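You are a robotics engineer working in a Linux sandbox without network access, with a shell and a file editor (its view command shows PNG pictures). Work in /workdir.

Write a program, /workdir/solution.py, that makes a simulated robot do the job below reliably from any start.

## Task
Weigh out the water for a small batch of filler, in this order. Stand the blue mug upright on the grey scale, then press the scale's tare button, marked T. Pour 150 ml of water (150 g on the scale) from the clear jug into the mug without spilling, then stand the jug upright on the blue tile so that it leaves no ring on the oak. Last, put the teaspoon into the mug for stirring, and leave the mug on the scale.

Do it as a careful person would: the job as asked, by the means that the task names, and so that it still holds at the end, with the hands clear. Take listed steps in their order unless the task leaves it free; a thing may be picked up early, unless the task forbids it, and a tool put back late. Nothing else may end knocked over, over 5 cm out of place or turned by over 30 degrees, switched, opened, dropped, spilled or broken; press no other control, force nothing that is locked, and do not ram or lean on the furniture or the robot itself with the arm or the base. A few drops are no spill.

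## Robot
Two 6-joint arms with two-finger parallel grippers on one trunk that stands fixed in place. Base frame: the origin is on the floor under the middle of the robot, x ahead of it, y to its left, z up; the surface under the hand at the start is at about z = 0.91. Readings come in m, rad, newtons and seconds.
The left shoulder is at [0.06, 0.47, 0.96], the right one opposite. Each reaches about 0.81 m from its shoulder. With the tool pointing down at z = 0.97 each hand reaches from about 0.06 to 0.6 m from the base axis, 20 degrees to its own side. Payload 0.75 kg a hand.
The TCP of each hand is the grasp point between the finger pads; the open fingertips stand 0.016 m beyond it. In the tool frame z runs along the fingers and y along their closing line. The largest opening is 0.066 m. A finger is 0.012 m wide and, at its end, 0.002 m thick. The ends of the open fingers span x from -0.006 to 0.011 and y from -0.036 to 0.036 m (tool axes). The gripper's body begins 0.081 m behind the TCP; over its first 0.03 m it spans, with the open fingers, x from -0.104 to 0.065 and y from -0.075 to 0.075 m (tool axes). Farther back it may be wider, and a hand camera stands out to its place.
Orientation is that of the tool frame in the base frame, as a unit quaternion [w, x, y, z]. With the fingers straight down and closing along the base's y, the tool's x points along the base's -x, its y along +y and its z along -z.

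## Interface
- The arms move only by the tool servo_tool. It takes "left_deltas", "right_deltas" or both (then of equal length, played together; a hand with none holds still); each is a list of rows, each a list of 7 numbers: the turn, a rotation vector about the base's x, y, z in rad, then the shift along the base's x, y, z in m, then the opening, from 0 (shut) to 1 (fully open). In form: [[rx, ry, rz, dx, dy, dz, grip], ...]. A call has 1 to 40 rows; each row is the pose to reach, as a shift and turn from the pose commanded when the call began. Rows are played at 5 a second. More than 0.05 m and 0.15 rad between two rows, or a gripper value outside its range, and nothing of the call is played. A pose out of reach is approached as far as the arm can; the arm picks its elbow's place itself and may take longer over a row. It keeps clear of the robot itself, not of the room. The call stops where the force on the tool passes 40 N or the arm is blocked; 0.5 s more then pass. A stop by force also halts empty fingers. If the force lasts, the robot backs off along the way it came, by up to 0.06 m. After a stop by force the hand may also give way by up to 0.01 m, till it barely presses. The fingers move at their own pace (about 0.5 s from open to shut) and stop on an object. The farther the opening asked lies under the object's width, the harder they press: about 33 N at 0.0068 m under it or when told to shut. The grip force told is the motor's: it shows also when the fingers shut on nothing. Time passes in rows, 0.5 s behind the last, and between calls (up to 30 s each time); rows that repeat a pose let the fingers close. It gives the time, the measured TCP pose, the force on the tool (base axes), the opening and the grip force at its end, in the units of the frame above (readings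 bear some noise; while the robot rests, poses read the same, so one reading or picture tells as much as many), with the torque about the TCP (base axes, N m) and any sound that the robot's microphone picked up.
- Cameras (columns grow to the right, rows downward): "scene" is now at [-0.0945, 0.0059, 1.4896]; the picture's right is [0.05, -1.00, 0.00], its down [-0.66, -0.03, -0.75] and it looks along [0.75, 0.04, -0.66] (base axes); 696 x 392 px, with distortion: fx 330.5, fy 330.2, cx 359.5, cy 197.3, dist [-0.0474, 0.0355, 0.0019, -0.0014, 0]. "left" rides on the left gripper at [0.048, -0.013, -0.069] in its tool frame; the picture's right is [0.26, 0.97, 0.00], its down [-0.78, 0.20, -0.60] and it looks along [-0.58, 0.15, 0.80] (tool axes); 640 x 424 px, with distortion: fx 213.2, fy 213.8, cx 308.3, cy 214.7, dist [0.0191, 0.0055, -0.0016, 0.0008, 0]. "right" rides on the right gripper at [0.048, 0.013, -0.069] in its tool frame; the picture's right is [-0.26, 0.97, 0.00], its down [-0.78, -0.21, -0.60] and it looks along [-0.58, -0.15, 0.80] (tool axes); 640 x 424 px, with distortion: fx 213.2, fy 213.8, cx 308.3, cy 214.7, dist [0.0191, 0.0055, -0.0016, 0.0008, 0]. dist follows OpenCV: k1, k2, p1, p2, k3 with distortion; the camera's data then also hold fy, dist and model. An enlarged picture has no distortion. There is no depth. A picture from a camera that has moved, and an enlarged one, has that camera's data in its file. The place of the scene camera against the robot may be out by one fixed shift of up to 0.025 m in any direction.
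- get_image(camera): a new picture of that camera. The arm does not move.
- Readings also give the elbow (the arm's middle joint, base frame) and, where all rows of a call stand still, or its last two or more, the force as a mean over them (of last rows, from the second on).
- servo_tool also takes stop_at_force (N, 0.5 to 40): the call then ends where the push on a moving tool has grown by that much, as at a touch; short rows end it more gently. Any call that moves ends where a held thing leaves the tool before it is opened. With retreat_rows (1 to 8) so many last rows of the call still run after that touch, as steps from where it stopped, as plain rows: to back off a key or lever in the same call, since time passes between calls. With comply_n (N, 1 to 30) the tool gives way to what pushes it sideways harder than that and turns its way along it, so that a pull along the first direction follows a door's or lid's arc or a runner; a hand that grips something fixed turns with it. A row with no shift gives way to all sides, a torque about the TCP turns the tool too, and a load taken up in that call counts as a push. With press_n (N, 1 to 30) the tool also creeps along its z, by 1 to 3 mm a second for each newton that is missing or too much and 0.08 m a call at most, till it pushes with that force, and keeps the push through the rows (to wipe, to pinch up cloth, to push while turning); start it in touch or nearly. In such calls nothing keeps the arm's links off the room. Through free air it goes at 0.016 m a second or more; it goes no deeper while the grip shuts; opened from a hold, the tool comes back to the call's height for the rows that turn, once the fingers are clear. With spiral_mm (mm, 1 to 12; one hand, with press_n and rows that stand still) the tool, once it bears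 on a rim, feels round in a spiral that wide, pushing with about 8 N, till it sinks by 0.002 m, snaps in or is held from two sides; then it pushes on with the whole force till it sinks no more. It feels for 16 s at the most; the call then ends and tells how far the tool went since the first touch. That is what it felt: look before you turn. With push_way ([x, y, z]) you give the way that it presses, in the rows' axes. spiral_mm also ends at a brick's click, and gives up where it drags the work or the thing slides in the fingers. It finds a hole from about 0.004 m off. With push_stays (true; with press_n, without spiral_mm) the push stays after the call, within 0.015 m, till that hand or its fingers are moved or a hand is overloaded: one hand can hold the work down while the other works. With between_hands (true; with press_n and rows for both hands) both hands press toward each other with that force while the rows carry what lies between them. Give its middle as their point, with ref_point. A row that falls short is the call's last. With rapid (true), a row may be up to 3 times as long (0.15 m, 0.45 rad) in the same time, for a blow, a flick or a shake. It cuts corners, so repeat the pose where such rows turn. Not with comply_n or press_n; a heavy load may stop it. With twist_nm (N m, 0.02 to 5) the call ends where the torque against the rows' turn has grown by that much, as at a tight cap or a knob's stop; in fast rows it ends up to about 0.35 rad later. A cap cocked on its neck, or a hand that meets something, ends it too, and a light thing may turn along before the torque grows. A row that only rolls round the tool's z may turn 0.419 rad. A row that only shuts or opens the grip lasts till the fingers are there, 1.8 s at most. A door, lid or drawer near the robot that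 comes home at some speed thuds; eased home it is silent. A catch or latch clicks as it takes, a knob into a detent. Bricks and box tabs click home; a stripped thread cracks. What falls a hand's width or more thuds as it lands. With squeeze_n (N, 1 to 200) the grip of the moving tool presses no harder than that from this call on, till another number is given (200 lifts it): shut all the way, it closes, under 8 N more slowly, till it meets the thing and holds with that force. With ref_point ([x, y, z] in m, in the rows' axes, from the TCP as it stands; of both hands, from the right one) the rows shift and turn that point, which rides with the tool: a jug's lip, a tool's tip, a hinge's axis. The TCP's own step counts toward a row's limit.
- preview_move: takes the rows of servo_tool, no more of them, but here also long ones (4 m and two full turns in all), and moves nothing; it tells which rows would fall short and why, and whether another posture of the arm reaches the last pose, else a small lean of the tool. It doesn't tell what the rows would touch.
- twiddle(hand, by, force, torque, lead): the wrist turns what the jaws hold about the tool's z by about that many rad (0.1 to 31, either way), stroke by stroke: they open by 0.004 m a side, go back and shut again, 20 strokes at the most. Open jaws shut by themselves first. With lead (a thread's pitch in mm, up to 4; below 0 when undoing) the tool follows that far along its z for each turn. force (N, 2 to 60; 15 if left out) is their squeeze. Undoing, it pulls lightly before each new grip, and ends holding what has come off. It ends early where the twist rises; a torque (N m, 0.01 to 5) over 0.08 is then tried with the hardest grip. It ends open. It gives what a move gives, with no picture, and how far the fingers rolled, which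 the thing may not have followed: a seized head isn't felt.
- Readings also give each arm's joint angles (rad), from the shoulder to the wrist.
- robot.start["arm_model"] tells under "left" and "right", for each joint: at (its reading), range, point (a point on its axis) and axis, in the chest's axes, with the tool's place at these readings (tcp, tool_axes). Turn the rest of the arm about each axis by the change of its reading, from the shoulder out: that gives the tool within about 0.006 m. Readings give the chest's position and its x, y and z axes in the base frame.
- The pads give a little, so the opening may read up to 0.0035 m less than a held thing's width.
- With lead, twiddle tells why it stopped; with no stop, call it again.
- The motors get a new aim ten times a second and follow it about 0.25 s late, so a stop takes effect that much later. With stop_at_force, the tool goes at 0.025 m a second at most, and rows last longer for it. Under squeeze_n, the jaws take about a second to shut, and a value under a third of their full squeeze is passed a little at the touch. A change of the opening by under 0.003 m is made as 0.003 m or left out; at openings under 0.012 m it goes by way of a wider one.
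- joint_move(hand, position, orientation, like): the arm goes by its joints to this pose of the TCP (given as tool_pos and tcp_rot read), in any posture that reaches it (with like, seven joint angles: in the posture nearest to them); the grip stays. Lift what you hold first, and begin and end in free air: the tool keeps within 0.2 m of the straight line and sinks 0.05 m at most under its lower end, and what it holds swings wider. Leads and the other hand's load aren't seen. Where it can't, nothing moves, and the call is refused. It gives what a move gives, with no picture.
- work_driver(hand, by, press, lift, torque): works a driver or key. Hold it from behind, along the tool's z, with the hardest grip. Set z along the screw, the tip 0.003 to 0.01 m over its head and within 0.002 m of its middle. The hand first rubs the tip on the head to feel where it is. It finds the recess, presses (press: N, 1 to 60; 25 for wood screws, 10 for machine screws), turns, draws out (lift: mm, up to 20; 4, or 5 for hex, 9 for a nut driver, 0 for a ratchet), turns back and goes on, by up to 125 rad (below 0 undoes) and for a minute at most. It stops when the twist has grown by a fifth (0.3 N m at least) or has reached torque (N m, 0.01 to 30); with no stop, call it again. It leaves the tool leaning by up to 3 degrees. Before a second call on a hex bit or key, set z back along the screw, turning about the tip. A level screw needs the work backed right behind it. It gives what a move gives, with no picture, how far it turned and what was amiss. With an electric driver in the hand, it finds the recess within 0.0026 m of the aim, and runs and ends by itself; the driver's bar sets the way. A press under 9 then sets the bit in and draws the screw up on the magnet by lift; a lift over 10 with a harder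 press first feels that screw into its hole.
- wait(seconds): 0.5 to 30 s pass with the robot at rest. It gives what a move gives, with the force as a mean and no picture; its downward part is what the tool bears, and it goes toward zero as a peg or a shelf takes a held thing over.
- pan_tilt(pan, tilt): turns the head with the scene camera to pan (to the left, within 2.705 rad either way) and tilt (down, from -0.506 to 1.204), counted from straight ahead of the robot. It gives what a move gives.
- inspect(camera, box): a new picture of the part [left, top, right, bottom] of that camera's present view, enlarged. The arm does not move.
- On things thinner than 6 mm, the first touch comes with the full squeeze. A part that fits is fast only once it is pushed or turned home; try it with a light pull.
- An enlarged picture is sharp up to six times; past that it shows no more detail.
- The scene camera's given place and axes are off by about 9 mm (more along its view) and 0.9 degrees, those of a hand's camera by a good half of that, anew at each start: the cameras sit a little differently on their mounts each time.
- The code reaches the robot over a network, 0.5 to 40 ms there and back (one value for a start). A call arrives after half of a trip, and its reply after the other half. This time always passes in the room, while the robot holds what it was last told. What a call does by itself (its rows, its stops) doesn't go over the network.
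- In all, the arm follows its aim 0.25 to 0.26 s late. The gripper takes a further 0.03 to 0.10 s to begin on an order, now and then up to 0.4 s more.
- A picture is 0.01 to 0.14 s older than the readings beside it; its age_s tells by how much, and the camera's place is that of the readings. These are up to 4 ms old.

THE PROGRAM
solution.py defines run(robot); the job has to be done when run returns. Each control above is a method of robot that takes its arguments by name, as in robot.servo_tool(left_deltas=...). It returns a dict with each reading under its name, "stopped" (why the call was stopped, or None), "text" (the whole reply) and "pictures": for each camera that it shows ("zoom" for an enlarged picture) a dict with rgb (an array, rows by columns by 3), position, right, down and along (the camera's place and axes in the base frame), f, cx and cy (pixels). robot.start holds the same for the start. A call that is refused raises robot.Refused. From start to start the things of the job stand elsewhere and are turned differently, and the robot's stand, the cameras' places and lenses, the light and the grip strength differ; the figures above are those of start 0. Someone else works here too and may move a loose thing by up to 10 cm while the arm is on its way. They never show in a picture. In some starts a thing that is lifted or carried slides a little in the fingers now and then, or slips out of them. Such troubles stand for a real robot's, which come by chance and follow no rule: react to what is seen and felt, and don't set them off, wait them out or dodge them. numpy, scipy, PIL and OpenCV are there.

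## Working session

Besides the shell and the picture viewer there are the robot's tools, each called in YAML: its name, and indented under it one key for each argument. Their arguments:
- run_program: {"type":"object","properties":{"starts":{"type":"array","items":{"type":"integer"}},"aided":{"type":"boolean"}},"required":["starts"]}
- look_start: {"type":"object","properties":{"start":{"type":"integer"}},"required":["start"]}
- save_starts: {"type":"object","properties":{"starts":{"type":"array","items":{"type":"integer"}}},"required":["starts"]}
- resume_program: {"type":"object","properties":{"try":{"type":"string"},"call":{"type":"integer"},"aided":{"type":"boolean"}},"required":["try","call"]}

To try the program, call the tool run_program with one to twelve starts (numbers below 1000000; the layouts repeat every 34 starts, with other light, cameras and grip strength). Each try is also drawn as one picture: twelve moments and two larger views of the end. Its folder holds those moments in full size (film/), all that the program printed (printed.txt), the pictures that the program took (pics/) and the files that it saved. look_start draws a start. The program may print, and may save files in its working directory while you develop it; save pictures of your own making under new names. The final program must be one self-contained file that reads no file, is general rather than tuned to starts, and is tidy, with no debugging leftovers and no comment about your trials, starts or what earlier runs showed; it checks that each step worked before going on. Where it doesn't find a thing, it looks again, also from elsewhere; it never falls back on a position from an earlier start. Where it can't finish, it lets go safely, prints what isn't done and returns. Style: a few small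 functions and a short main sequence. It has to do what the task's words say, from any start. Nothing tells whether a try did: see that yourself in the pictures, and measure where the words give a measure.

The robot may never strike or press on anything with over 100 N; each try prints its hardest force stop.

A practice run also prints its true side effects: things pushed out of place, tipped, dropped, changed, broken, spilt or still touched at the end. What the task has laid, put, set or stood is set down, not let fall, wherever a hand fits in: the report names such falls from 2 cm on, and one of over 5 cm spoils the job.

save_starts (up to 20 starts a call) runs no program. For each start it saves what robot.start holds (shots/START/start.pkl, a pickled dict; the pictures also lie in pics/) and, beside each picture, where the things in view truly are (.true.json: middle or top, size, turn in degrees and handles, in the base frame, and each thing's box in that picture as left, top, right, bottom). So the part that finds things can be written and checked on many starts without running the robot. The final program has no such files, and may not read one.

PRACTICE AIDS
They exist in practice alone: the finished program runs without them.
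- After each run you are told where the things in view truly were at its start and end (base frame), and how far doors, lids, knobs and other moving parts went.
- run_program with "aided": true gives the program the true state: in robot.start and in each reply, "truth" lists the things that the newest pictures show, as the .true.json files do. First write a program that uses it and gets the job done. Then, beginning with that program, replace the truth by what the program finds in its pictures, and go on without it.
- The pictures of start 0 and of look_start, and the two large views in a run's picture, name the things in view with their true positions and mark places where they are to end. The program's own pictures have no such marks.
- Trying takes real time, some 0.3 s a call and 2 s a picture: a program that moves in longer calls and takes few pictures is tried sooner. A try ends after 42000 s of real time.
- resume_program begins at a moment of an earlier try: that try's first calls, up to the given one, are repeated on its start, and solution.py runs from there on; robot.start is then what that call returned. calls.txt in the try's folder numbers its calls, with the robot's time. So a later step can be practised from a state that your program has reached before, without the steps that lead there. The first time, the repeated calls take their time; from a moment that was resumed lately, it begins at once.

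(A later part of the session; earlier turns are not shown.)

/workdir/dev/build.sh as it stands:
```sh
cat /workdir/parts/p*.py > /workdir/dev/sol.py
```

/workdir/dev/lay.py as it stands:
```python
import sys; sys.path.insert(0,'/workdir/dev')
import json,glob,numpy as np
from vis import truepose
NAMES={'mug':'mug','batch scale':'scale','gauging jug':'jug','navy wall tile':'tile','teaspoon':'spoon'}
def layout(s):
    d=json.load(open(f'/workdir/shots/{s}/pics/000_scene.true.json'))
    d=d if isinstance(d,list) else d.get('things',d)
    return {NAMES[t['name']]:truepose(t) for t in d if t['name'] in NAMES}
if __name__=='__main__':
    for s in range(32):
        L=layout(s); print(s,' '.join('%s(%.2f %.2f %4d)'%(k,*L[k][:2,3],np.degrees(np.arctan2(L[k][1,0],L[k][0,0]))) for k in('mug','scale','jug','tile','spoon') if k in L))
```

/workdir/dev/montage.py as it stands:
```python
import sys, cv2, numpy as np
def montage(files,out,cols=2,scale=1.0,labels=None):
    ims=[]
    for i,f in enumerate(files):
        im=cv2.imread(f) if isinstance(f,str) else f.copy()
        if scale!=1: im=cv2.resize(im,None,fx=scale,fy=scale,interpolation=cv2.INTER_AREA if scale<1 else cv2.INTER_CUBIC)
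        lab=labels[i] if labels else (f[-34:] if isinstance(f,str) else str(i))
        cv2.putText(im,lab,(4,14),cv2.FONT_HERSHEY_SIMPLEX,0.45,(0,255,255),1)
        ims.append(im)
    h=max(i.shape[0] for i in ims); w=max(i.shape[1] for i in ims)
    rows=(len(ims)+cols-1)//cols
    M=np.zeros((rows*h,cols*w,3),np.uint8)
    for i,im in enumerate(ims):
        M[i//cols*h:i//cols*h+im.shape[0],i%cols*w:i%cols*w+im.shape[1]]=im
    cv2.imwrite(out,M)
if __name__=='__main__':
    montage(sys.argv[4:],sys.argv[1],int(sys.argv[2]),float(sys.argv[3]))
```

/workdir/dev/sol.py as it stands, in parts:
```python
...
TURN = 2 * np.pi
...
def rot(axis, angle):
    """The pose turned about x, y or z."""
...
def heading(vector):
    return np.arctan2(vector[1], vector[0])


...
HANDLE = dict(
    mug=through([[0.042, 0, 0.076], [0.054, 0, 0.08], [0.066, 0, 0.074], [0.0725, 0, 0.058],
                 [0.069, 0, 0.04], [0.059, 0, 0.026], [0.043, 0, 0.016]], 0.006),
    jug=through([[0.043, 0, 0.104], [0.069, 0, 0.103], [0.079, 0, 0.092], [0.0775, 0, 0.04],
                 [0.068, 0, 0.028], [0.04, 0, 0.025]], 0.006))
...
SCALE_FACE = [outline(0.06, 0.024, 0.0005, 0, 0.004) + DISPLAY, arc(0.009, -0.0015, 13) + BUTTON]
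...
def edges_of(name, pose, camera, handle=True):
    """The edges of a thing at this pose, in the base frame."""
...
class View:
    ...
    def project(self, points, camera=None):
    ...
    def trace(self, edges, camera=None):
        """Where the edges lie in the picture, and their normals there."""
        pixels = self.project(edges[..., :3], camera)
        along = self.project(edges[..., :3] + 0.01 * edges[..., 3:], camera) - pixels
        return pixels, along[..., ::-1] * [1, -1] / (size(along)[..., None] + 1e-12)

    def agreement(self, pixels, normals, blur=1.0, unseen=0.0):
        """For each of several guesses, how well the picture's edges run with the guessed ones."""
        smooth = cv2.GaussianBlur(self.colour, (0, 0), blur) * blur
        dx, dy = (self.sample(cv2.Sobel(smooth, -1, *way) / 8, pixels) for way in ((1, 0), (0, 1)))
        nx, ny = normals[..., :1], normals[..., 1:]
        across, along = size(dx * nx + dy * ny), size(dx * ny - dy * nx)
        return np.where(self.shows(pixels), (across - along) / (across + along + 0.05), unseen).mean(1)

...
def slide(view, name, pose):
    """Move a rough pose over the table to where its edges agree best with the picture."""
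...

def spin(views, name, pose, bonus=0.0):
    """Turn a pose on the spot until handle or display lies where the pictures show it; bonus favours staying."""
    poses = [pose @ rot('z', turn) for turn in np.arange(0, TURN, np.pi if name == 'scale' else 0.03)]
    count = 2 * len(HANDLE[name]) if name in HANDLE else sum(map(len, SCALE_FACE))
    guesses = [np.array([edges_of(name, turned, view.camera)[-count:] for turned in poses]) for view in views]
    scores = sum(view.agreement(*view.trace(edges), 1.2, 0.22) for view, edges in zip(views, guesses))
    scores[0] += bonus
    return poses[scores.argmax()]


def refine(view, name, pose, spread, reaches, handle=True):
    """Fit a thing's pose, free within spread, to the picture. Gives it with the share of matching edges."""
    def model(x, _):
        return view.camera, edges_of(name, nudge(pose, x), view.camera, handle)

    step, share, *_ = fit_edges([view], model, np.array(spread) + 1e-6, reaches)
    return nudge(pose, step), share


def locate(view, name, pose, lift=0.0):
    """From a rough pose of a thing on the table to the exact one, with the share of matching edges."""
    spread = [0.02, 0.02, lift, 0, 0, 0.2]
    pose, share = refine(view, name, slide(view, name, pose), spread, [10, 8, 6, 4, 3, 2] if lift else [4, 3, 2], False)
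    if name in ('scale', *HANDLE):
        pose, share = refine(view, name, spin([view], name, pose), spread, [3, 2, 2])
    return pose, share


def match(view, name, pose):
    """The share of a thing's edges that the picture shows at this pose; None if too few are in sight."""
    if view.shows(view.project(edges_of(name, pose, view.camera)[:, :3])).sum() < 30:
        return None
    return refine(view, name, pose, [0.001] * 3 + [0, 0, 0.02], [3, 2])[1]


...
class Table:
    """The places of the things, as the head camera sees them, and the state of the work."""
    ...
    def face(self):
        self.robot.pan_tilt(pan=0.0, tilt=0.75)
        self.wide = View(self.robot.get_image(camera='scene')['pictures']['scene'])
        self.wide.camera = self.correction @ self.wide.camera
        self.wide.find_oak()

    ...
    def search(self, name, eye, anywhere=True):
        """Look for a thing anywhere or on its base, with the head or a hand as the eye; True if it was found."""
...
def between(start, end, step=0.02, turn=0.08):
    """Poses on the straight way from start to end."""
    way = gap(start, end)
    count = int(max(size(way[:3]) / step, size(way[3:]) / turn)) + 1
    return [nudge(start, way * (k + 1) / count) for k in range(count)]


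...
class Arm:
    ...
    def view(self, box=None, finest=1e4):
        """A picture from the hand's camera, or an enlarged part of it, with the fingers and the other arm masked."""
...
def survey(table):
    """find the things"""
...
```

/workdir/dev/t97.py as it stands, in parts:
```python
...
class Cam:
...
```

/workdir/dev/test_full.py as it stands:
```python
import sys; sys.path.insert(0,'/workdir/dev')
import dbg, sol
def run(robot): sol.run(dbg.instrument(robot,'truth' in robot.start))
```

```bash
cd /workdir && cat dev/t98.py; sed -n 1,60p dev/t97.py; head -30 runs/057_start178/log.txt | cut -c1-200
```

```text
"""whole head-camera survey on recorded pictures"""
import sys; sys.path.insert(0,'/workdir/dev')
from t97 import *
def two(d):
    s=int(d.split('start')[1]); L=layout(s%34); t=Table(Cam(d)); t.face()
    if abs(t.wide.camera[1,2])>0.04: return
    try: survey(t)
    except Trouble as e: print(d,e,t.front,t.left,flush=True); return
    T=t.things
    A=np.array([T[n][:2,3] for n in('scale','mug','jug')]); B=np.array([L[n][:2,3] for n in('scale','mug','jug')])
    a,b=A-A.mean(0),B-B.mean(0); th=np.arctan2((a[:,0]*b[:,1]-a[:,1]*b[:,0]).sum(),(a*b).sum()); M=shift(*B.mean(0))@rot('z',th)@shift(*-A.mean(0))
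    err={n:(round(1000*size((M@T[n]-L[n])[:2,3])),round((np.degrees(heading((M@T[n])[:,0])-heading(L[n][:,0]))+(h:=90 if n=='tile' else 180))%(2*h)-h)) if n in T else None for n in L}
    near=min(hull_of(n,T[n],0)[:,0].min() for n in L if n in T)
    return d[5:],{n:e for n,e in err.items() if e is None or e[0]>7 or abs(e[1])>(60 if n in HANDLE else 8)},'cup' in T,'edge %.0f near %.0f'%(1000*t.front,1000*near),put(M,[t.front,0,0])[0],put(M,[0.6,t.left,0])[1]
if __name__=='__main__':
    from multiprocessing import Pool
    ds={int(d.split('start')[1]):d for d in sorted(glob.glob('runs/0[2-9]*_start*')) if glob.glob(d+'/pics/00[1-9]_scene.png') and not d.startswith('runs/063')}
    sel=[d for s,d in sorted(ds.items(),key=lambda e:(e[0]%34,e[0])) if eval(sys.argv[1])]
    R=[r for r in Pool(2).map(two,sel,1) if r]; E={}
    for r in R:
        E.setdefault(int(r[0].split('start')[1])%34,[]).append((round(1000*r[4]),round(1000*r[5])))
        if r[1] or not r[2]: print(*r[:4])
    print(len(R),'; '.join('%d: %d-%d %d-%d'%(k,*np.c_[np.min(v,0),np.max(v,0)].ravel()) for k,v in E.items()))
    if len(E)==32: pickle.dump({k:np.median(v,0)[1]/1000 for k,v in E.items()},open('dev/lefts.pkl','wb'))
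"""tile search on recorded surveys; zooms are re-rendered from the sharpest recorded zooms"""
import sys,glob,re,pickle,json,os; sys.path.insert(0,'/workdir/dev')
import sol; from sol import *; import dbg
from lay import layout
class Cam:
    def __init__(s,d):
        ps=sorted(glob.glob(d+'/pics/*.png'),key=lambda p:int(os.path.basename(p).split('_')[0])); ps=[p for p in ps if not os.path.basename(p).startswith('000')]
        k=next((i for i,p in enumerate(ps) if 'left' in p or 'right' in p),len(ps)); ps=ps[:k]
        s.wide=dbg.picture(next(p for p in ps if 'scene' in p)); s.z=sorted([dbg.picture(p) for p in ps if 'zoom' in p],key=lambda p:p['f']); s.start={}
    def pan_tilt(s,**k): pass
    def get_image(s,camera): return dict(pictures=dict(scene=s.wide))
    def inspect(s,camera,box):
        W=View(s.wide); K=np.array([[W.focal[0],0,W.centre[0]],[0,W.focal[1],W.centre[1]],[0,0,1]]); h,w=s.wide['rgb'].shape[:2]
        c=cv2.undistortPoints(np.float32([[[(box[0]+box[2])/2,(box[1]+box[3])/2]]]),K,np.array(W.lens,float))[0,0]
        f=W.focal[0]*w/(box[2]-box[0]); P=dict(s.z[0],f=f,cx=w/2-c[0]*f,cy=h/2-c[1]*f); P.pop('fy',None)
        for k in('right','down','along'): P[k]=s.wide[k]
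        u,v=np.meshgrid(np.arange(w),np.arange(h)); rays=np.dstack([(u-P['cx'])/f,(v-P['cy'])/f,np.ones((h,w))]); pts=put(W.camera,rays); out=None
        parts=[]; s.V=getattr(s,'V',None) or [View(p) for p in [s.wide]+s.z]; out=None
        for p,V in zip([s.wide]+s.z,s.V):
            px=V.project(pts[h//8:-h//8:12,w//8:-w//8:12]); ok=((px>1)&(px<V.extent-2)).all(-1)
            if ok.any(): parts.append((min(ok.mean(),0.97)*min(p['f']/f,1)**0.3 if p is not s.wide else -1,p,V))
        q,p,_=max(parts,key=lambda e:e[0]-0.1*abs(np.log(e[1]['f']/f)))
        if q>0.93 and abs(np.log(p['f']/f))<0.2: return dict(pictures=dict(zoom=p))
        for _,p,V in sorted(parts,key=lambda e:-e[0]):
            px=V.project(pts); ok=((px>1)&(px<V.extent-2)).all(-1); im=cv2.remap(p['rgb'],np.float32(px),None,cv2.INTER_CUBIC,borderMode=cv2.BORDER_REPLICATE)
            if out is None: out,have=im,ok
            else:
                both=ok&have; gain=(out[both].mean(0)+1)/(im[both].mean(0)+1) if both.sum()>500 else 1
                out=np.where((ok&~have)[...,None],np.clip(im*gain,0,255).astype('uint8'),out); have=have|ok
            if have.mean()>0.97: break
        return dict(pictures=dict(zoom=dict(P,rgb=out)))
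def one(d):
    s=int(d.split('start')[1]); L=layout(s%34)
    try: t=Table(Cam(d)); t.face()
    except Exception as e: return
    if abs(t.wide.camera[1,2])>0.04: return
    log=[]; sc,lo=sol.scan,sol.locate
    def scan(v,n,sp):
        r=sc(v,n,sp)
        if n=='tile': log.append('scan '+' '.join('%.2f'%x[0] for x in r))
        return r
    def locate(v,n,*a):
        r=lo(v,n,*a)
        if n=='tile': log.append('(%.0f %.0f y%.0f) %.2f'%(*1000*r[0][:2,3],np.degrees(heading(r[0][:,0])),r[1]))
        return r
    sol.scan,sol.locate=scan,locate
    try:
        for n in('scale','mug','jug','tile'):
            t.search(n,t)
            if n=='scale': t.level()
    finally: sol.scan,sol.locate=sc,lo
    T=t.things
    if not all(n in T for n in('scale','mug','jug','tile')): return d[5:],999,0,list(T),log
    A=np.array([T[n][:2,3] for n in('scale','mug','jug')]); B=np.array([L[n][:2,3] for n in('scale','mug','jug')])
    a,b=A-A.mean(0),B-B.mean(0); th=np.arctan2((a[:,0]*b[:,1]-a[:,1]*b[:,0]).sum(),(a*b).sum()); P=shift(*B.mean(0))@rot('z',th)@shift(*-A.mean(0))@T['tile']
    return d[5:],round(1000*size((P-L['tile'])[:2,3])),round((np.degrees(heading(P[:,0])-heading(L['tile'][:,0]))+90)%180-90),log
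if __name__=='__main__':
    from multiprocessing import Pool
    ds={int(d.split('start')[1]):d for d in sorted(glob.glob('runs/0[2-9]*_start*')) if glob.glob(d+'/pics/00[1-9]_scene.png')}
    sel=[d for s,d in sorted(ds.items(),key=lambda e:(e[0]%34,e[0])) if s%34<32 and eval(sys.argv[1])]
   == STEP find the things wall 1 cpu 1
   CHECKPOINT survey 0
1 servo_tool t2.8 l n9 p[ 298.6  518.6 1188.4] F[ 8.6 -1.  10.4] w65.9
2 servo_tool t5.2 r n9 p[ 297.6 -520.8 1188. ] F[ 9.3 -4.  12. ] w65.9
3 pan_tilt t6.2
4 get_image scene
5 inspect scene
6 inspect scene
   -- locate scale (667 -2 929 y90 t0) 0.52
   -- search scale (667 -2 929 y90 t0)
7 inspect scene
8 inspect scene
   -- locate mug (507 -194 910 y86 t0) 0.61
   -- search mug (507 -194 910 y86 t0)
9 inspect scene
10 inspect scene
   -- locate jug (466 162 910 y52 t0) 0.62
11 inspect scene
   -- locate jug (274 230 910 y-103 t0) 0.12
   -- search jug (466 162 910 y52 t0)
12 inspect scene
13 inspect scene
   -- locate tile (702 272 910 y162 t0) 0.76
   -- search tile (702 272 910 y162 t0)
14 inspect scene
15 inspect scene
   -- locate cup (854 -105 910 y174 t0) 0.62
   -- search cup (854 -105 910 y174 t0)
16 inspect scene
17 inspect scene
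```

```bash
cd /workdir && python - <<'E'
import sys; sys.path.insert(0,'dev')
from sol import *; from lay import layout
for s in (178,51,121): print(s, np.degrees(heading(layout(s%34)['scale'][:,0])))
E
for r in 057_start178 036_start51 055_start121; do echo == $r; grep -nE "(locate|update|search) scale|STEP" runs/$r/log.txt | head -12; tail -2 runs/$r/printed.txt; done
```

```text
178 -90.0
51 -90.0
121 -104.0
== 057_start178
1:   == STEP find the things wall 1 cpu 1
9:   -- locate scale (667 -2 929 y90 t0) 0.52
10:   -- search scale (667 -2 929 y90 t0)
51:   == STEP stand the mug on the scale wall 77 cpu 6
56:   -- locate scale (649 -2 910 y-90 t0) 0.71
58:   -- locate scale (650 -2 910 y-90 t0) 0.70
59:   -- update scale True (650 -2 910 y-90 t0)
222:   == STEP tare the scale wall 331 cpu 25
226:   -- locate scale (650 -2 910 y-90 t0) 0.70
227:   -- update scale True (650 -2 910 y-90 t0)
266:   == STEP pour the water wall 391 cpu 27
456:   == STEP stand the jug on the tile wall 3739 cpu 40
Done, with 151 g of water in the mug.
== 036_start51
1:   == STEP find the things wall 1 cpu 1
9:   -- locate scale (650 -101 930 y90 t0) 0.51
11:   -- locate scale (650 -101 930 y90 t0) 0.51
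12:   -- search scale (650 -101 930 y90 t0)
55:   == STEP stand the mug on the scale wall 61 cpu 6
60:   -- locate scale (632 -101 910 y-90 t0) 0.69
61:   -- update scale True (632 -101 910 y-90 t0)
235:   == STEP tare the scale wall 244 cpu 19
239:   -- locate scale (632 -101 910 y-90 t0) 0.74
240:   -- update scale True (632 -101 910 y-90 t0)
273:   == STEP pour the water wall 279 cpu 21
476:   == STEP stand the jug on the tile wall 2059 cpu 34
Done, with 148 g of water in the mug.
== 055_start121
1:   == STEP find the things wall 1 cpu 1
9:   -- locate scale (582 -192 941 y76 t0) 0.56
10:   -- search scale (582 -192 941 y76 t0)
53:   == STEP stand the mug on the scale wall 64 cpu 6
58:   -- locate scale (561 -188 910 y-104 t0) 0.62
59:   -- update scale True (580 -192 910 y76 t0)
143:   == STEP tare the scale wall 153 cpu 14
147:   -- locate scale (561 -188 910 y-104 t0) 0.65
149:   -- locate scale (561 -188 910 y-104 t0) 0.61
150:   -- update scale True (561 -188 910 y-104 t0)
185:   == STEP pour the water wall 189 cpu 16
213:   -- locate scale (561 -188 910 y-104 t0) 0.60
Trying to pour the water: the handle of the jug points elsewhere.
Done, with 150 g of water in the mug.
```

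```bash
cd /workdir && cat > dev/t99.py <<'E'
"""scale orientation on recorded surveys"""
import sys; sys.path.insert(0,'/workdir/dev')
from t97 import *
def two(d):
    s=int(d.split('start')[1]); L=layout(s%34); t=Table(Cam(d)); t.face()
    if abs(t.wide.camera[1,2])>0.04: return
    t.search('scale',t); v=t.views['scale']; P=t.things['scale']
    if P[:2,0]@L['scale'][:2,0]<0: P=P@rot('z',np.pi); flip=True
    else: flip=False
    out=[]
    for Q in (P,P@rot('z',np.pi)):
        c=sum(map(len,SCALE_FACE))
        a=v.agreement(*v.trace(edges_of('scale',Q,v.camera)[None,-c:]),1.2,0.22)[0]
        R,sh=refine(v,'scale',Q,[0.02,0.02,0.03,0,0,0.2],[5,3,2,2])
        b=v.agreement(*v.trace(edges_of('scale',R,v.camera)[None,-c:]),1.2,0.22)[0]
        b2=v.agreement(*v.trace(edges_of('scale',Q,v.camera)[None,-c:]),2.5,0.22)[0]
        out.append((a,sh,b,b2))
    if flip or s in(178,51,121):
        im=v.rgb.copy()
        for p in v.project(edges_of('scale',P,v.camera)[:,:3]): cv2.circle(im,tuple(np.int32(p)),1,(255,0,0),-1)
        cv2.imwrite('dev/f_%d.png'%s,im[...,::-1])
    return s,flip,np.round(out,2).tolist()
if __name__=='__main__':
    from multiprocessing import Pool
    ds={int(d.split('start')[1]):d for d in sorted(glob.glob('runs/0[2-9]*_start*')) if glob.glob(d+'/pics/00[1-9]_scene.png') and not d.startswith('runs/063')}
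    R=[r for r in Pool(2).map(two,[d for s,d in sorted(ds.items())],1) if r]
    D=np.array([np.subtract(*r[2]) for r in R]); print(len(R)); print(np.percentile(D,[0,3,10,50],axis=0).round(2))
    for r,d in zip(R,D):
        if r[1] or d.min()<0.05: print(r)
E
OMP_NUM_THREADS=1 python dev/t99.py; ls dev/f_*.png
```

```text
121
[[-0.3 -0.2 -0.3 -0.3]
 [ 0.3  0.1  0.3  0.2]
 [ 0.3  0.1  0.3  0.3]
 [ 0.4  0.2  0.4  0.3]]
(51, True, [[0.04, 0.36, 0.06, 0.06], [0.25, 0.51, 0.25, 0.22]])
(121, True, [[0.01, 0.39, 0.02, 0.02], [0.3, 0.55, 0.3, 0.27]])
(178, True, [[0.02, 0.38, 0.02, -0.01], [0.29, 0.53, 0.3, 0.27]])
dev/f_121.png
dev/f_178.png
dev/f_51.png
```

```bash
cd /workdir && python dev/montage.py dev/m1.png 2 1.0 dev/f_51.png dev/f_121.png dev/f_178.png
```

```text
(no output)
```

View /workdir/dev/m1.png

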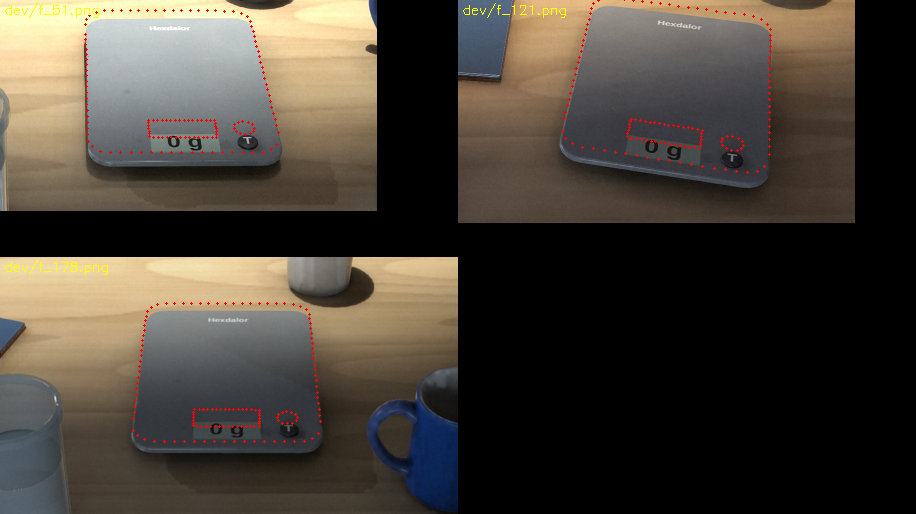

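```bash
cd /workdir && cp -r parts dev/parts_ctx15 && python - <<'E'
import sys; sys.path.insert(0,'dev'); from ed import *
between('p3','def spin(','def refine(','''def spin(views, name, pose, bonus=0.0):
    """Turn a vessel on the spot until its handle lies where the pictures show it; bonus favours staying."""
    poses, count = [pose @ rot('z', turn) for turn in np.arange(0, TURN, 0.03)], 2 * len(HANDLE[name])
    guesses = [np.array([edges_of(name, turned, view.camera)[-count:] for turned in poses]) for view in views]
    scores = sum(view.agreement(*view.trace(edges), 1.2, 0.22) for view, edges in zip(views, guesses))
    scores[0] += bonus
    return poses[scores.argmax()]


''')
between('p3','    spread = [0.02, 0.02, lift, 0, 0, 0.2]','def match(','''    spread, reaches = [0.02, 0.02, lift, 0, 0, 0.2], [10, 8, 6, 4, 3, 2] if lift else [4, 3, 2]
    fits = [refine(view, name, slide(view, name, pose @ rot('z', turn)), spread, reaches, False)
            for turn in ([0, np.pi] if name == 'scale' else [0])]
    pose, share = max(fits, key=lambda fit: fit[1])
    return refine(view, name, spin([view], name, pose), spread, [3, 2, 2]) if name in HANDLE else (pose, share)


''')
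E
sh dev/build.sh; python dev/lint.py; grep -n "spin(" dev/sol.py dev/dbg.py; OMP_NUM_THREADS=1 python dev/t99.py; OMP_NUM_THREADS=1 python dev/t98.py "True"
```

```text
unused ['_', '__init__']
undefined []
zoom unused locals {'name'}
1818 lines; longest 120 over 120: 0
dev/sol.py:420:def spin(views, name, pose, bonus=0.0):
dev/sol.py:444:    return refine(view, name, spin([view], name, pose), spread, [3, 2, 2]) if name in HANDLE else (pose, share)
dev/sol.py:1457:        turned = spin(views, name, things[name], 0.09)
dev/dbg.py:98:    def spin(views,name,pose,*a):
121
[[0.3 0.1 0.3 0.2]
 [0.3 0.1 0.3 0.3]
 [0.3 0.1 0.3 0.3]
 [0.4 0.2 0.4 0.3]]
(70, True, [[0.41, 0.71, 0.42, 0.39], [0.07, 0.51, 0.06, 0.06]])
(140, True, [[0.41, 0.68, 0.41, 0.4], [0.08, 0.49, 0.08, 0.07]])
037_start70 {'scale': (1, 180)} True edge 223 near 223
055_start140 {'scale': (1, 179)} False edge 238 near 404
036_start45 {'jug': (2, 129)} True edge 283 near 284
054_start113 {'jug': (1, 135)} True edge 293 near 294
039_start84 {'spoon': None} True edge 243 near 394
060_start22 {'mug': (2, -175)} True edge 238 near 319
121 0: 240-246 470-475; 1: 241-243 467-479; 2: 238-245 570-576; 3: 287-290 691-722; 4: 238-244 573-574; 5: 286-293 521-533; 6: 246-253 665-696; 7: 241-247 470-475; 8: 332-339 671-682; 9: 238-245 571-576; 10: 242-244 567-577; 11: 286-293 619-629; 12: 287-294 677-713; 13: 238-242 367-372; 14: 241-246 522-527; 15: 242-244 466-476; 16: 242-246 570-579; 17: 240-245 470-475; 18: 334-337 682-697; 19: 241-246 518-528; 20: 238-238 713-713; 21: 237-237 669-669; 22: 238-238 705-705; 23: 289-289 525-525; 24: 291-291 579-579; 25: 240-240 576-576; 26: 383-383 628-628; 27: 288-288 625-625; 28: 245-245 570-570; 29: 248-248 685-685; 30: 244-244 683-683; 31: 290-290 420-420
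```

```bash
cd /workdir && cp dev/parts_ctx15/p3.py parts/p3.py && python - <<'E'
import sys; sys.path.insert(0,'dev'); from ed import *
between('p3','    spread = [0.02, 0.02, lift, 0, 0, 0.2]',"    if name in ('scale', *HANDLE):\n        pose, share = refine(view, name, spin",'''    spread, reaches = [0.02, 0.02, lift, 0, 0, 0.2], [10, 8, 6, 4, 3, 2] if lift else [4, 3, 2]
    fits = [refine(view, name, slide(view, name, pose @ rot('z', turn)), spread, reaches, False)
            for turn in ([0, np.pi] if name == 'scale' else [0])]
    pose, share = max(fits, key=lambda fit: fit[1])
''')
E
sh dev/build.sh; python dev/lint.py; sed -n 436,450p dev/sol.py; OMP_NUM_THREADS=1 python dev/t99.py; OMP_NUM_THREADS=1 python dev/t98.py "True" | cut -c1-200
```

```text
unused ['_', '__init__']
undefined []
zoom unused locals {'name'}
1821 lines; longest 120 over 120: 0
    return nudge(pose, step), share


def locate(view, name, pose, lift=0.0):
    """From a rough pose of a thing on the table to the exact one, with the share of matching edges."""
    spread, reaches = [0.02, 0.02, lift, 0, 0, 0.2], [10, 8, 6, 4, 3, 2] if lift else [4, 3, 2]
    fits = [refine(view, name, slide(view, name, pose @ rot('z', turn)), spread, reaches, False)
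            for turn in ([0, np.pi] if name == 'scale' else [0])]
    pose, share = max(fits, key=lambda fit: fit[1])
    if name in ('scale', *HANDLE):
        pose, share = refine(view, name, spin([view], name, pose), spread, [3, 2, 2])
    return pose, share


def match(view, name, pose):
121
[[0.3 0.1 0.3 0.2]
 [0.3 0.1 0.3 0.3]
 [0.3 0.1 0.3 0.3]
 [0.4 0.2 0.4 0.3]]
055_start140 {} False edge 238 near 404
036_start45 {'jug': (2, 129)} True edge 283 near 284
054_start113 {'jug': (1, 135)} True edge 293 near 294
039_start84 {'spoon': None} True edge 243 near 394
056_start153 {'spoon': None} True edge 233 near 407
060_start22 {'mug': (2, -175)} True edge 238 near 318
121 0: 240-246 470-475; 1: 240-243 467-479; 2: 238-245 570-576; 3: 287-290 691-722; 4: 238-244 573-574; 5: 286-293 521-533; 6: 246-253 665-696; 7: 241-247 470-475; 8: 332-339 671-682; 9: 238-245 571-5
```

```bash
cd /workdir && cat > dev/t100.py <<'E'
import sys; sys.path.insert(0,'/workdir/dev')
from t97 import *
import sol
for d in sys.argv[1:]:
    t=Table(Cam(d)); t.face()
    sc,lo=sol.scan,sol.locate
    def scan(v,n,sp):
        r=sc(v,n,sp)
        if n in('spoon','cup'): print(n,'scan',[(round(x[0],2),np.round(x[1][:2,3],3)) for x in r]); cv2.imwrite('dev/m2.png',np.where(v.mask[...,None]>0,v.rgb//2,v.rgb)[...,::-1])
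        return r
    def locate(v,n,*a):
        r=lo(v,n,*a)
        if n in('spoon','cup'): print(n,'(%.0f %.0f y%.0f) %.2f'%(*1000*r[0][:2,3],np.degrees(heading(r[0][:,0])),r[1]))
        return r
    sol.scan,sol.locate=scan,locate
    survey(t); sol.scan,sol.locate=sc,lo
E
python dev/t100.py runs/039_start84 runs/056_start153 runs/055_start140; grep -E "locate (spoon|cup)" runs/039_start84/log.txt | head -3;  grep -E "locate (spoon|cup)" runs/056_start153/log.txt | head -3; grep -E "locate (spoon|cup)" runs/055_start140/log.txt | head -3
```

```text
cup scan [(np.float64(0.88), array([ 0.7, -0.2])), (np.float64(0.7), array([ 0.8, -0.2]))]
cup (728 -167 y169) 0.76
cup (728 -167 y169) 0.84
spoon scan [(np.float64(0.45), array([ 0.4, -0.2])), (np.float64(0.35), array([0.6, 0.1])), (np.float64(0.34), array([ 0.6, -0.1]))]
spoon (382 -136 y-95) 0.23
spoon (514 52 y-12) 0.00
spoon (615 -128 y17) 0.08
cup scan [(np.float64(0.81), array([ 0.9, -0.2])), (np.float64(0.79), array([ 0.8, -0.2]))]
cup (802 -213 y168) 0.85
cup (802 -213 y167) 0.85
spoon scan [(np.float64(0.61), array([ 0.4, -0.3]))]
spoon (427 -265 y-97) 0.36
cup scan [(np.float64(0.84), array([ 0.8, -0.1])), (np.float64(0.75), array([ 0.9, -0.1]))]
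cup (831 -96 y174) 0.54
cup (831 -96 y174) 0.53
spoon scan [(np.float64(0.65), array([ 0.9, -0.1])), (np.float64(0.64), array([0.4, 0.1])), (np.float64(0.45), array([ 0.5, -0. ]))]
spoon (853 -133 y173) 0.38
spoon (443 74 y-69) 0.55
spoon (538 -11 y-104) 0.38
   -- locate cup (726 -167 910 y169 t0) 0.85
   -- locate cup (726 -167 910 y169 t0) 0.85
   -- locate spoon (364 -235 910 y72 t0) 0.72
   -- locate cup (802 -213 910 y167 t0) 0.84
   -- locate cup (802 -213 910 y167 t0) 0.85
   -- locate spoon (432 -263 910 y-101 t0) 0.72
   -- locate cup (827 -96 910 y174 t0) 0.88
   -- locate cup (827 -96 910 y174 t0) 0.87
   -- locate spoon (442 73 910 y-68 t0) 0.66
```

```bash
cd /workdir && cp dev/test_full.py solution.py
```

```text
(no output)
```

run_program:
  starts: [24,26]
  aided: true

```text
start 24: the program ran to its end; ended at 362 s after 347 calls; force stops 0; side effects: none; picture: runs/064_start24/film.png
truly, at the start (base frame, m): mug middle [0.516, -0.167, 0.957], turned -28.0 degrees; batch scale middle [0.582, 0.194, 0.919], turned -88.0 degrees; batch scale tare button middle [0.498, 0.136, 0.929], slid to -0.0 (shut 0.0, open 0.002); gauging jug middle [0.48, 0.365, 0.97], turned 100.0 degrees; navy wall tile middle [0.615, 0.49, 0.914], turned 70.0 degrees; teaspoon middle [0.341, 0.168, 0.917], turned 5.0 degrees
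truly, at the end (base frame, m): mug middle [0.579, 0.187, 0.975], turned -164.0 degrees; batch scale middle [0.582, 0.194, 0.919], turned -88.0 degrees; batch scale tare button middle [0.498, 0.136, 0.929], slid to -0.0 (shut 0.0, open 0.002); gauging jug middle [0.596, 0.501, 0.978], turned 135.0 degrees; navy wall tile middle [0.615, 0.49, 0.914], turned 70.0 degrees; teaspoon middle [0.616, 0.177, 1.0], turned 123.0 degrees
truly, parts that move: batch scale tare button slides from 0 (shut) to 2 (open) mm: -0 at the start, -0 to 2 on the way, -0 at the end
Done, with 153 g of water in the mug.

start 26: the program ran to its end; ended at 405 s after 357 calls; force stops 0; side effects: none; picture: runs/064_start26/film.png
truly, at the start (base frame, m): mug middle [0.611, -0.236, 0.957], turned 75.0 degrees; batch scale middle [0.6, 0.063, 0.919], turned -178.0 degrees; gauging jug middle [0.45, 0.258, 0.97], turned 140.0 degrees; navy wall tile middle [0.739, 0.265, 0.914], turned -164.0 degrees; teaspoon middle [0.443, 0.004, 0.917], turned 84.0 degrees
truly, at the end (base frame, m): mug middle [0.593, 0.04, 0.975], turned -133.0 degrees; batch scale middle [0.6, 0.063, 0.919], turned -178.0 degrees; batch scale tare button middle [0.542, 0.147, 0.929], slid to -0.0 (shut 0.0, open 0.002); gauging jug middle [0.736, 0.287, 0.978], turned 108.0 degrees; navy wall tile middle [0.739, 0.265, 0.914], turned -164.0 degrees; teaspoon middle [0.63, 0.047, 1.001], turned 167.0 degrees
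truly, parts that move: batch scale tare button slides from 0 (shut) to 2 (open) mm: -0 at the start, -0 to 2 on the way, -0 at the end
Done, with 151 g of water in the mug.
```

View /workdir/runs/064_start24/film.png

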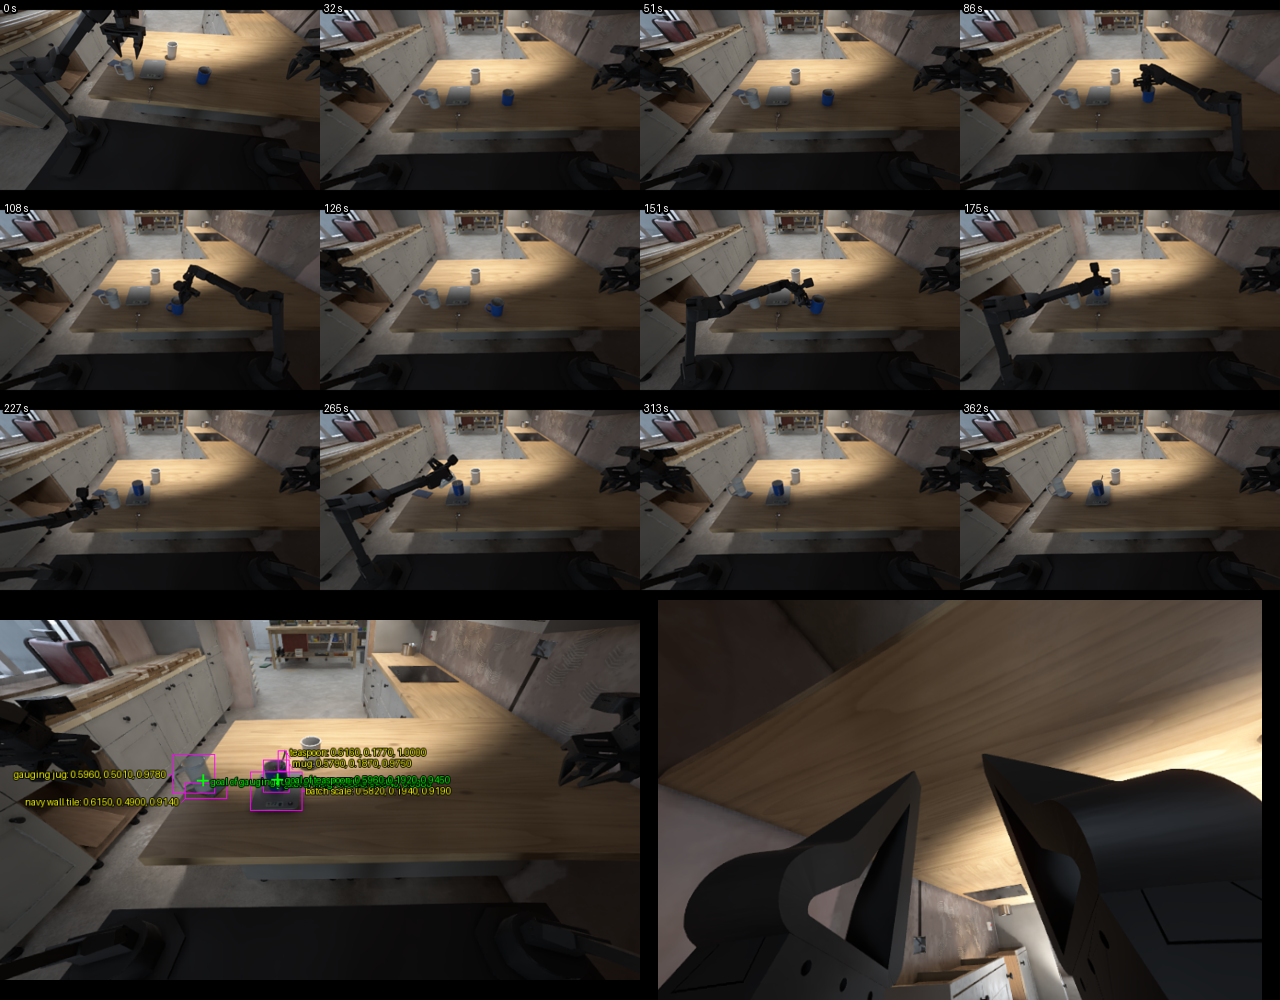

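```bash
cd /workdir; cp dev/sol.py dev/sol_v064.py; grep -E "STEP|Trying|take |set_down" runs/064_start26/log.txt | cut -c1-160 | head -40
```

```text
   == STEP find the things wall 1 cpu 1
   == STEP stand the mug on the scale wall 64 cpu 7
   >> take mug
   >> set_down
   >> take mug
   >> set_down scale
   == STEP tare the scale wall 225 cpu 30
   == STEP pour the water wall 258 cpu 32
   >> take jug
   == STEP stand the jug on the tile wall 911 cpu 46
   >> set_down tile
   == STEP put the teaspoon into the mug wall 960 cpu 49
   >> take spoon
   >> set_down
   >> take spoon
```

run_program:
  starts: [23,22,2,6,15,19,20,29,1,21]
  aided: true

```text
start 23: the program ran to its end; ended at 365 s after 339 calls; force stops 0; side effects: none; picture: runs/065_start23/film.png
truly, at the start (base frame, m): mug middle [0.596, -0.382, 0.957], turned -95.0 degrees; batch scale middle [0.619, -0.05, 0.919], turned -90.0 degrees; batch scale tare button middle [0.533, -0.105, 0.929], slid to -0.0 (shut 0.0, open 0.002); gauging jug middle [0.578, 0.179, 0.97], turned 86.0 degrees; navy wall tile middle [0.722, 0.228, 0.914], turned 7.0 degrees; teaspoon middle [0.357, -0.077, 0.917], turned -147.0 degrees
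truly, at the end (base frame, m): mug middle [0.592, -0.038, 0.975], turned -133.0 degrees; batch scale middle [0.619, -0.05, 0.919], turned -90.0 degrees; batch scale tare button middle [0.533, -0.105, 0.929], slid to -0.0 (shut 0.0, open 0.002); gauging jug middle [0.718, 0.25, 0.978], turned 108.0 degrees; navy wall tile middle [0.722, 0.228, 0.914], turned 7.0 degrees; teaspoon middle [0.625, -0.018, 0.999], turned -165.0 degrees
truly, parts that move: batch scale tare button slides from 0 (shut) to 2 (open) mm: -0 at the start, -0 to 2 on the way, -0 at the end
Done, with 151 g of water in the mug.

start 22: the program ran to its end; ended at 363 s after 360 calls; force stops 0; side effects: none; picture: runs/065_start22/film.png
truly, at the start (base frame, m): mug middle [0.599, -0.356, 0.957], turned -53.0 degrees; batch scale middle [0.527, -0.042, 0.919], turned -159.0 degrees; batch scale tare button middle [0.445, 0.019, 0.929], slid to -0.0 (shut 0.0, open 0.002); gauging jug middle [0.434, 0.191, 0.97], turned 141.0 degrees; navy wall tile middle [0.608, 0.258, 0.914], turned -73.0 degrees; teaspoon middle [0.344, -0.053, 0.917], turned 82.0 degrees
truly, at the end (base frame, m): mug middle [0.544, -0.067, 0.975], turned -41.0 degrees; batch scale middle [0.527, -0.042, 0.919], turned -159.0 degrees; batch scale tare button middle [0.445, 0.019, 0.929], slid to -0.0 (shut 0.0, open 0.002); gauging jug middle [0.586, 0.248, 0.978], turned -155.0 degrees; navy wall tile middle [0.608, 0.258, 0.914], turned -73.0 degrees; teaspoon middle [0.542, -0.034, 1.0], turned -106.0 degrees
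truly, parts that move: batch scale tare button slides from 0 (shut) to 2 (open) mm: -0 at the start, -0 to 2 on the way, -0 at the end
Trying to stand the mug on the scale: the handle of the mug points elsewhere.
Done, with 151 g of water in the mug.

start 2: the program ran to its end; ended at 374 s after 359 calls; force stops 0; side effects: none; picture: runs/065_start2/film.png
truly, at the start (base frame, m): mug middle [0.417, -0.119, 0.957], turned 1.0 degrees; batch scale middle [0.541, 0.096, 0.919], turned -172.0 degrees; batch scale tare button middle [0.474, 0.173, 0.929], slid to -0.0 (shut 0.0, open 0.002); gauging jug middle [0.413, 0.383, 0.97], turned 120.0 degrees; navy wall tile middle [0.629, 0.314, 0.914], turned -140.0 degrees; teaspoon middle [0.284, 0.074, 0.917], turned -68.0 degrees
truly, at the end (base frame, m): mug middle [0.521, 0.081, 0.975], turned -174.0 degrees; batch scale middle [0.541, 0.096, 0.919], turned -172.0 degrees; batch scale tare button middle [0.474, 0.173, 0.929], slid to -0.0 (shut 0.0, open 0.002); gauging jug middle [0.642, 0.325, 0.978], turned 47.0 degrees; navy wall tile middle [0.629, 0.314, 0.914], turned -140.0 degrees; teaspoon middle [0.565, 0.076, 1.001], turned 155.0 degrees
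truly, parts that move: batch scale tare button slides from 0 (shut) to 2 (open) mm: -0 at the start, -0 to 2 on the way, -0 at the end
Done, with 151 g of water in the mug.

start 6: the program ran to its end; ended at 380 s after 353 calls; force stops 0; side effects: none; picture: runs/065_start6/film.png
truly, at the start (base frame, m): mug middle [0.309, -0.169, 0.957], turned 173.0 degrees; batch scale middle [0.455, 0.1, 0.919], turned -90.0 degrees; batch scale tare button middle [0.369, 0.045, 0.929], slid to -0.0 (shut 0.0, open 0.002); gauging jug middle [0.3, 0.328, 0.97], turned -46.0 degrees; navy wall tile middle [0.543, 0.265, 0.914], turned -170.0 degrees; teaspoon middle [0.3, 0.103, 0.917], turned 76.0 degrees
truly, at the end (base frame, m): mug middle [0.455, 0.086, 0.975], turned -135.0 degrees; batch scale middle [0.455, 0.1, 0.919], turned -90.0 degrees; batch scale tare button middle [0.369, 0.045, 0.929], slid to -0.0 (shut 0.0, open 0.002); gauging jug middle [0.548, 0.286, 0.978], turned 72.0 degrees; navy wall tile middle [0.543, 0.265, 0.914], turned -170.0 degrees; teaspoon middle [0.483, 0.079, 1.001], turned 128.0 degrees
truly, parts that move: batch scale tare button slides from 0 (shut) to 2 (open) mm: -0 at the start, -0 to 2 on the way, -0 at the end
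Done, with 149 g of water in the mug.

start 15: the program ran to its end; ended at 339 s after 337 calls; force stops 0; side effects: none; picture: runs/065_start15/film.png
truly, at the start (base frame, m): mug middle [0.462, -0.336, 0.957], turned 90.0 degrees; batch scale middle [0.438, -0.09, 0.919], turned 6.0 degrees; batch scale tare button middle [0.501, -0.17, 0.929], slid to -0.0 (shut 0.0, open 0.002); gauging jug middle [0.353, 0.131, 0.97], turned -51.0 degrees; navy wall tile middle [0.642, 0.173, 0.914], turned 151.0 degrees; teaspoon middle [0.289, -0.157, 0.917], turned 87.0 degrees
truly, at the end (base frame, m): mug middle [0.429, -0.058, 0.975], turned 123.0 degrees; batch scale middle [0.438, -0.09, 0.919], turned 6.0 degrees; batch scale tare button middle [0.501, -0.17, 0.929], slid to -0.0 (shut 0.0, open 0.002); gauging jug middle [0.652, 0.192, 0.978], turned 61.0 degrees; navy wall tile middle [0.642, 0.173, 0.914], turned 151.0 degrees; teaspoon middle [0.456, -0.086, 0.998], turned 119.0 degrees
truly, parts that move: batch scale tare button slides from 0 (shut) to 2 (open) mm: -0 at the start, -0 to 2 on the way, -0 at the end
Trying to put the teaspoon into the mug: the spoon has slipped out of the right hand.
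Done, with 148 g of water in the mug.

start 19: the program ran to its end; ended at 385 s after 363 calls; force stops 0; side effects: none; picture: runs/065_start19/film.png
truly, at the start (base frame, m): mug middle [0.448, -0.417, 0.957], turned 116.0 degrees; batch scale middle [0.537, -0.168, 0.919], turned -104.0 degrees; batch scale tare button middle [0.44, -0.201, 0.929], slid to -0.0 (shut 0.0, open 0.002); gauging jug middle [0.377, 0.064, 0.97], turned -9.0 degrees; navy wall tile middle [0.644, 0.009, 0.914], turned -8.0 degrees; teaspoon middle [0.332, -0.351, 0.917], turned 100.0 degrees
truly, at the end (base frame, m): mug middle [0.513, -0.105, 0.975], turned 120.0 degrees; batch scale middle [0.537, -0.168, 0.919], turned -104.0 degrees; batch scale tare button middle [0.44, -0.201, 0.929], slid to -0.0 (shut 0.0, open 0.002); gauging jug middle [0.662, 0.03, 0.978], turned 103.0 degrees; navy wall tile middle [0.644, 0.009, 0.914], turned -8.0 degrees; teaspoon middle [0.544, -0.111, 1.0], turned -149.0 degrees
truly, parts that move: batch scale tare button slides from 0 (shut) to 2 (open) mm: -0 at the start, -0 to 2 on the way, -0 at the end
Trying to stand the mug on the scale: the mug is no longer where it was.
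Trying to pour the water: the handle of the jug points elsewhere.
Done, with 152 g of water in the mug.

start 20: the program ran to its end; ended at 343 s after 325 calls; force stops 0; side effects: none; picture: runs/065_start20/film.png
truly, at the start (base frame, m): mug middle [0.609, -0.025, 0.957], turned 97.0 degrees; batch scale middle [0.53, 0.238, 0.919], turned -90.0 degrees; batch scale tare button middle [0.444, 0.183, 0.929], slid to -0.0 (shut 0.0, open 0.002); gauging jug middle [0.412, 0.406, 0.97], turned -169.0 degrees; navy wall tile middle [0.687, 0.379, 0.914], turned -178.0 degrees; teaspoon middle [0.338, 0.127, 0.917], turned 74.0 degrees
truly, at the end (base frame, m): mug middle [0.531, 0.223, 0.975], turned -136.0 degrees; batch scale middle [0.53, 0.238, 0.919], turned -90.0 degrees; batch scale tare button middle [0.444, 0.183, 0.929], slid to -0.0 (shut 0.0, open 0.002); gauging jug middle [0.669, 0.373, 0.978], turned -164.0 degrees; navy wall tile middle [0.687, 0.379, 0.914], turned -177.0 degrees; teaspoon middle [0.565, 0.238, 0.999], turned 179.0 degrees
truly, parts that move: batch scale tare button slides from 0 (shut) to 2 (open) mm: -0 at the start, -0 to 2 on the way, -0 at the end
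Done, with 149 g of water in the mug.

start 29: the program ran to its end; ended at 423 s after 417 calls; force stops 0; side effects: none; picture: runs/065_start29/film.png
truly, at the start (base frame, m): mug middle [0.592, -0.052, 0.957], turned -17.0 degrees; batch scale middle [0.53, 0.115, 0.919], turned -90.0 degrees; batch scale tare button middle [0.444, 0.06, 0.929], slid to -0.0 (shut 0.0, open 0.002); gauging jug middle [0.447, 0.34, 0.97], turned 47.0 degrees; navy wall tile middle [0.717, 0.336, 0.914], turned 176.0 degrees; teaspoon middle [0.308, 0.153, 0.917], turned 22.0 degrees
truly, at the end (base frame, m): mug middle [0.525, 0.058, 0.975], turned -110.0 degrees; batch scale middle [0.53, 0.115, 0.919], turned -90.0 degrees; batch scale tare button middle [0.444, 0.06, 0.929], slid to -0.0 (shut 0.0, open 0.002); gauging jug middle [0.71, 0.357, 0.978], turned 112.0 degrees; navy wall tile middle [0.717, 0.336, 0.914], turned 176.0 degrees; teaspoon middle [0.552, 0.067, 1.0], turned 163.0 degrees
truly, parts that move: batch scale tare button slides from 0 (shut) to 2 (open) mm: -0 at the start, -0 to 2 on the way, -0 at the end
Trying to stand the mug on the scale: the handle of the mug points elsewhere.
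Done, with 148 g of water in the mug.

start 1: the program ran to its end; ended at 606 s after 560 calls; force stops 0; side effects: none; picture: runs/065_start1/film.png
truly, at the start (base frame, m): mug middle [0.743, -0.348, 0.957], turned -58.0 degrees; batch scale middle [0.65, -0.108, 0.919], turned -82.0 degrees; batch scale tare button middle [0.573, -0.175, 0.929], slid to -0.0 (shut 0.0, open 0.002); gauging jug middle [0.474, 0.128, 0.97], turned 154.0 degrees; navy wall tile middle [0.739, 0.156, 0.914], turned -83.0 degrees; teaspoon middle [0.442, -0.229, 0.917], turned -125.0 degrees
truly, at the end (base frame, m): mug middle [0.595, -0.073, 0.975], turned -172.0 degrees; batch scale middle [0.65, -0.108, 0.919], turned -82.0 degrees; batch scale tare button middle [0.573, -0.175, 0.929], slid to -0.0 (shut 0.0, open 0.002); gauging jug middle [0.73, 0.178, 0.978], turned 102.0 degrees; navy wall tile middle [0.739, 0.156, 0.914], turned -83.0 degrees; teaspoon middle [0.623, -0.057, 0.996], turned -116.0 degrees
truly, parts that move: batch scale tare button slides from 0 (shut) to 2 (open) mm: -0 at the start, -0 to 2 on the way, -0 at the end
Trying to pour the water: the jug has slid in the left hand.
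Trying to pour the water: the jug has slid in the left hand.
Trying to put the teaspoon into the mug: the spoon is no longer where it was.
Done, with 147 g of water in the mug.

start 21: the program ran to its end; ended at 463 s after 423 calls; force stops 0; side effects: none; picture: runs/065_start21/film.png
truly, at the start (base frame, m): mug middle [0.681, -0.199, 0.957], turned -19.0 degrees; batch scale middle [0.533, 0.094, 0.919], turned 136.0 degrees; batch scale tare button middle [0.552, 0.194, 0.929], slid to -0.0 (shut 0.0, open 0.002); gauging jug middle [0.507, 0.351, 0.97], turned -7.0 degrees; navy wall tile middle [0.679, 0.329, 0.914], turned 80.0 degrees; teaspoon middle [0.341, 0.142, 0.917], turned 107.0 degrees
truly, at the end (base frame, m): mug middle [0.492, 0.047, 0.975], turned -126.0 degrees; batch scale middle [0.533, 0.094, 0.919], turned 136.0 degrees; batch scale tare button middle [0.552, 0.194, 0.929], slid to -0.0 (shut 0.0, open 0.002); gauging jug middle [0.686, 0.347, 0.978], turned 66.0 degrees; navy wall tile middle [0.679, 0.329, 0.914], turned 80.0 degrees; teaspoon middle [0.524, 0.051, 1.0], turned 151.0 degrees
truly, parts that move: batch scale tare button slides from 0 (shut) to 2 (open) mm: -0 at the start, -0 to 2 on the way, -0 at the end
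Trying to stand the mug on the scale: the handle of the mug points elsewhere.
Done, with 152 g of water in the mug.
```

```bash
cd /workdir && cat solution.py | head -5; ls runs/065_start15 | head -20; cmp dev/sol.py dev/sol_v064.py && echo same; grep -n -B12 -A14 "slipped" runs/065_start15/log.txt | cut -c1-200 | head -70
```

```text
import sys; sys.path.insert(0,'/workdir/dev')
import dbg, sol
def run(robot): sol.run(dbg.instrument(robot,'truth' in robot.start))
calls.txt
ck_add_spoon.pkl
ck_pour.pkl
ck_stand_jug.pkl
ck_stand_mug.pkl
ck_survey.pkl
ck_tare.pkl
film
film.png
joints.pkl
log.txt
pics
printed.txt
solution.py
spin_100.pkl
spin_36.pkl
same
```

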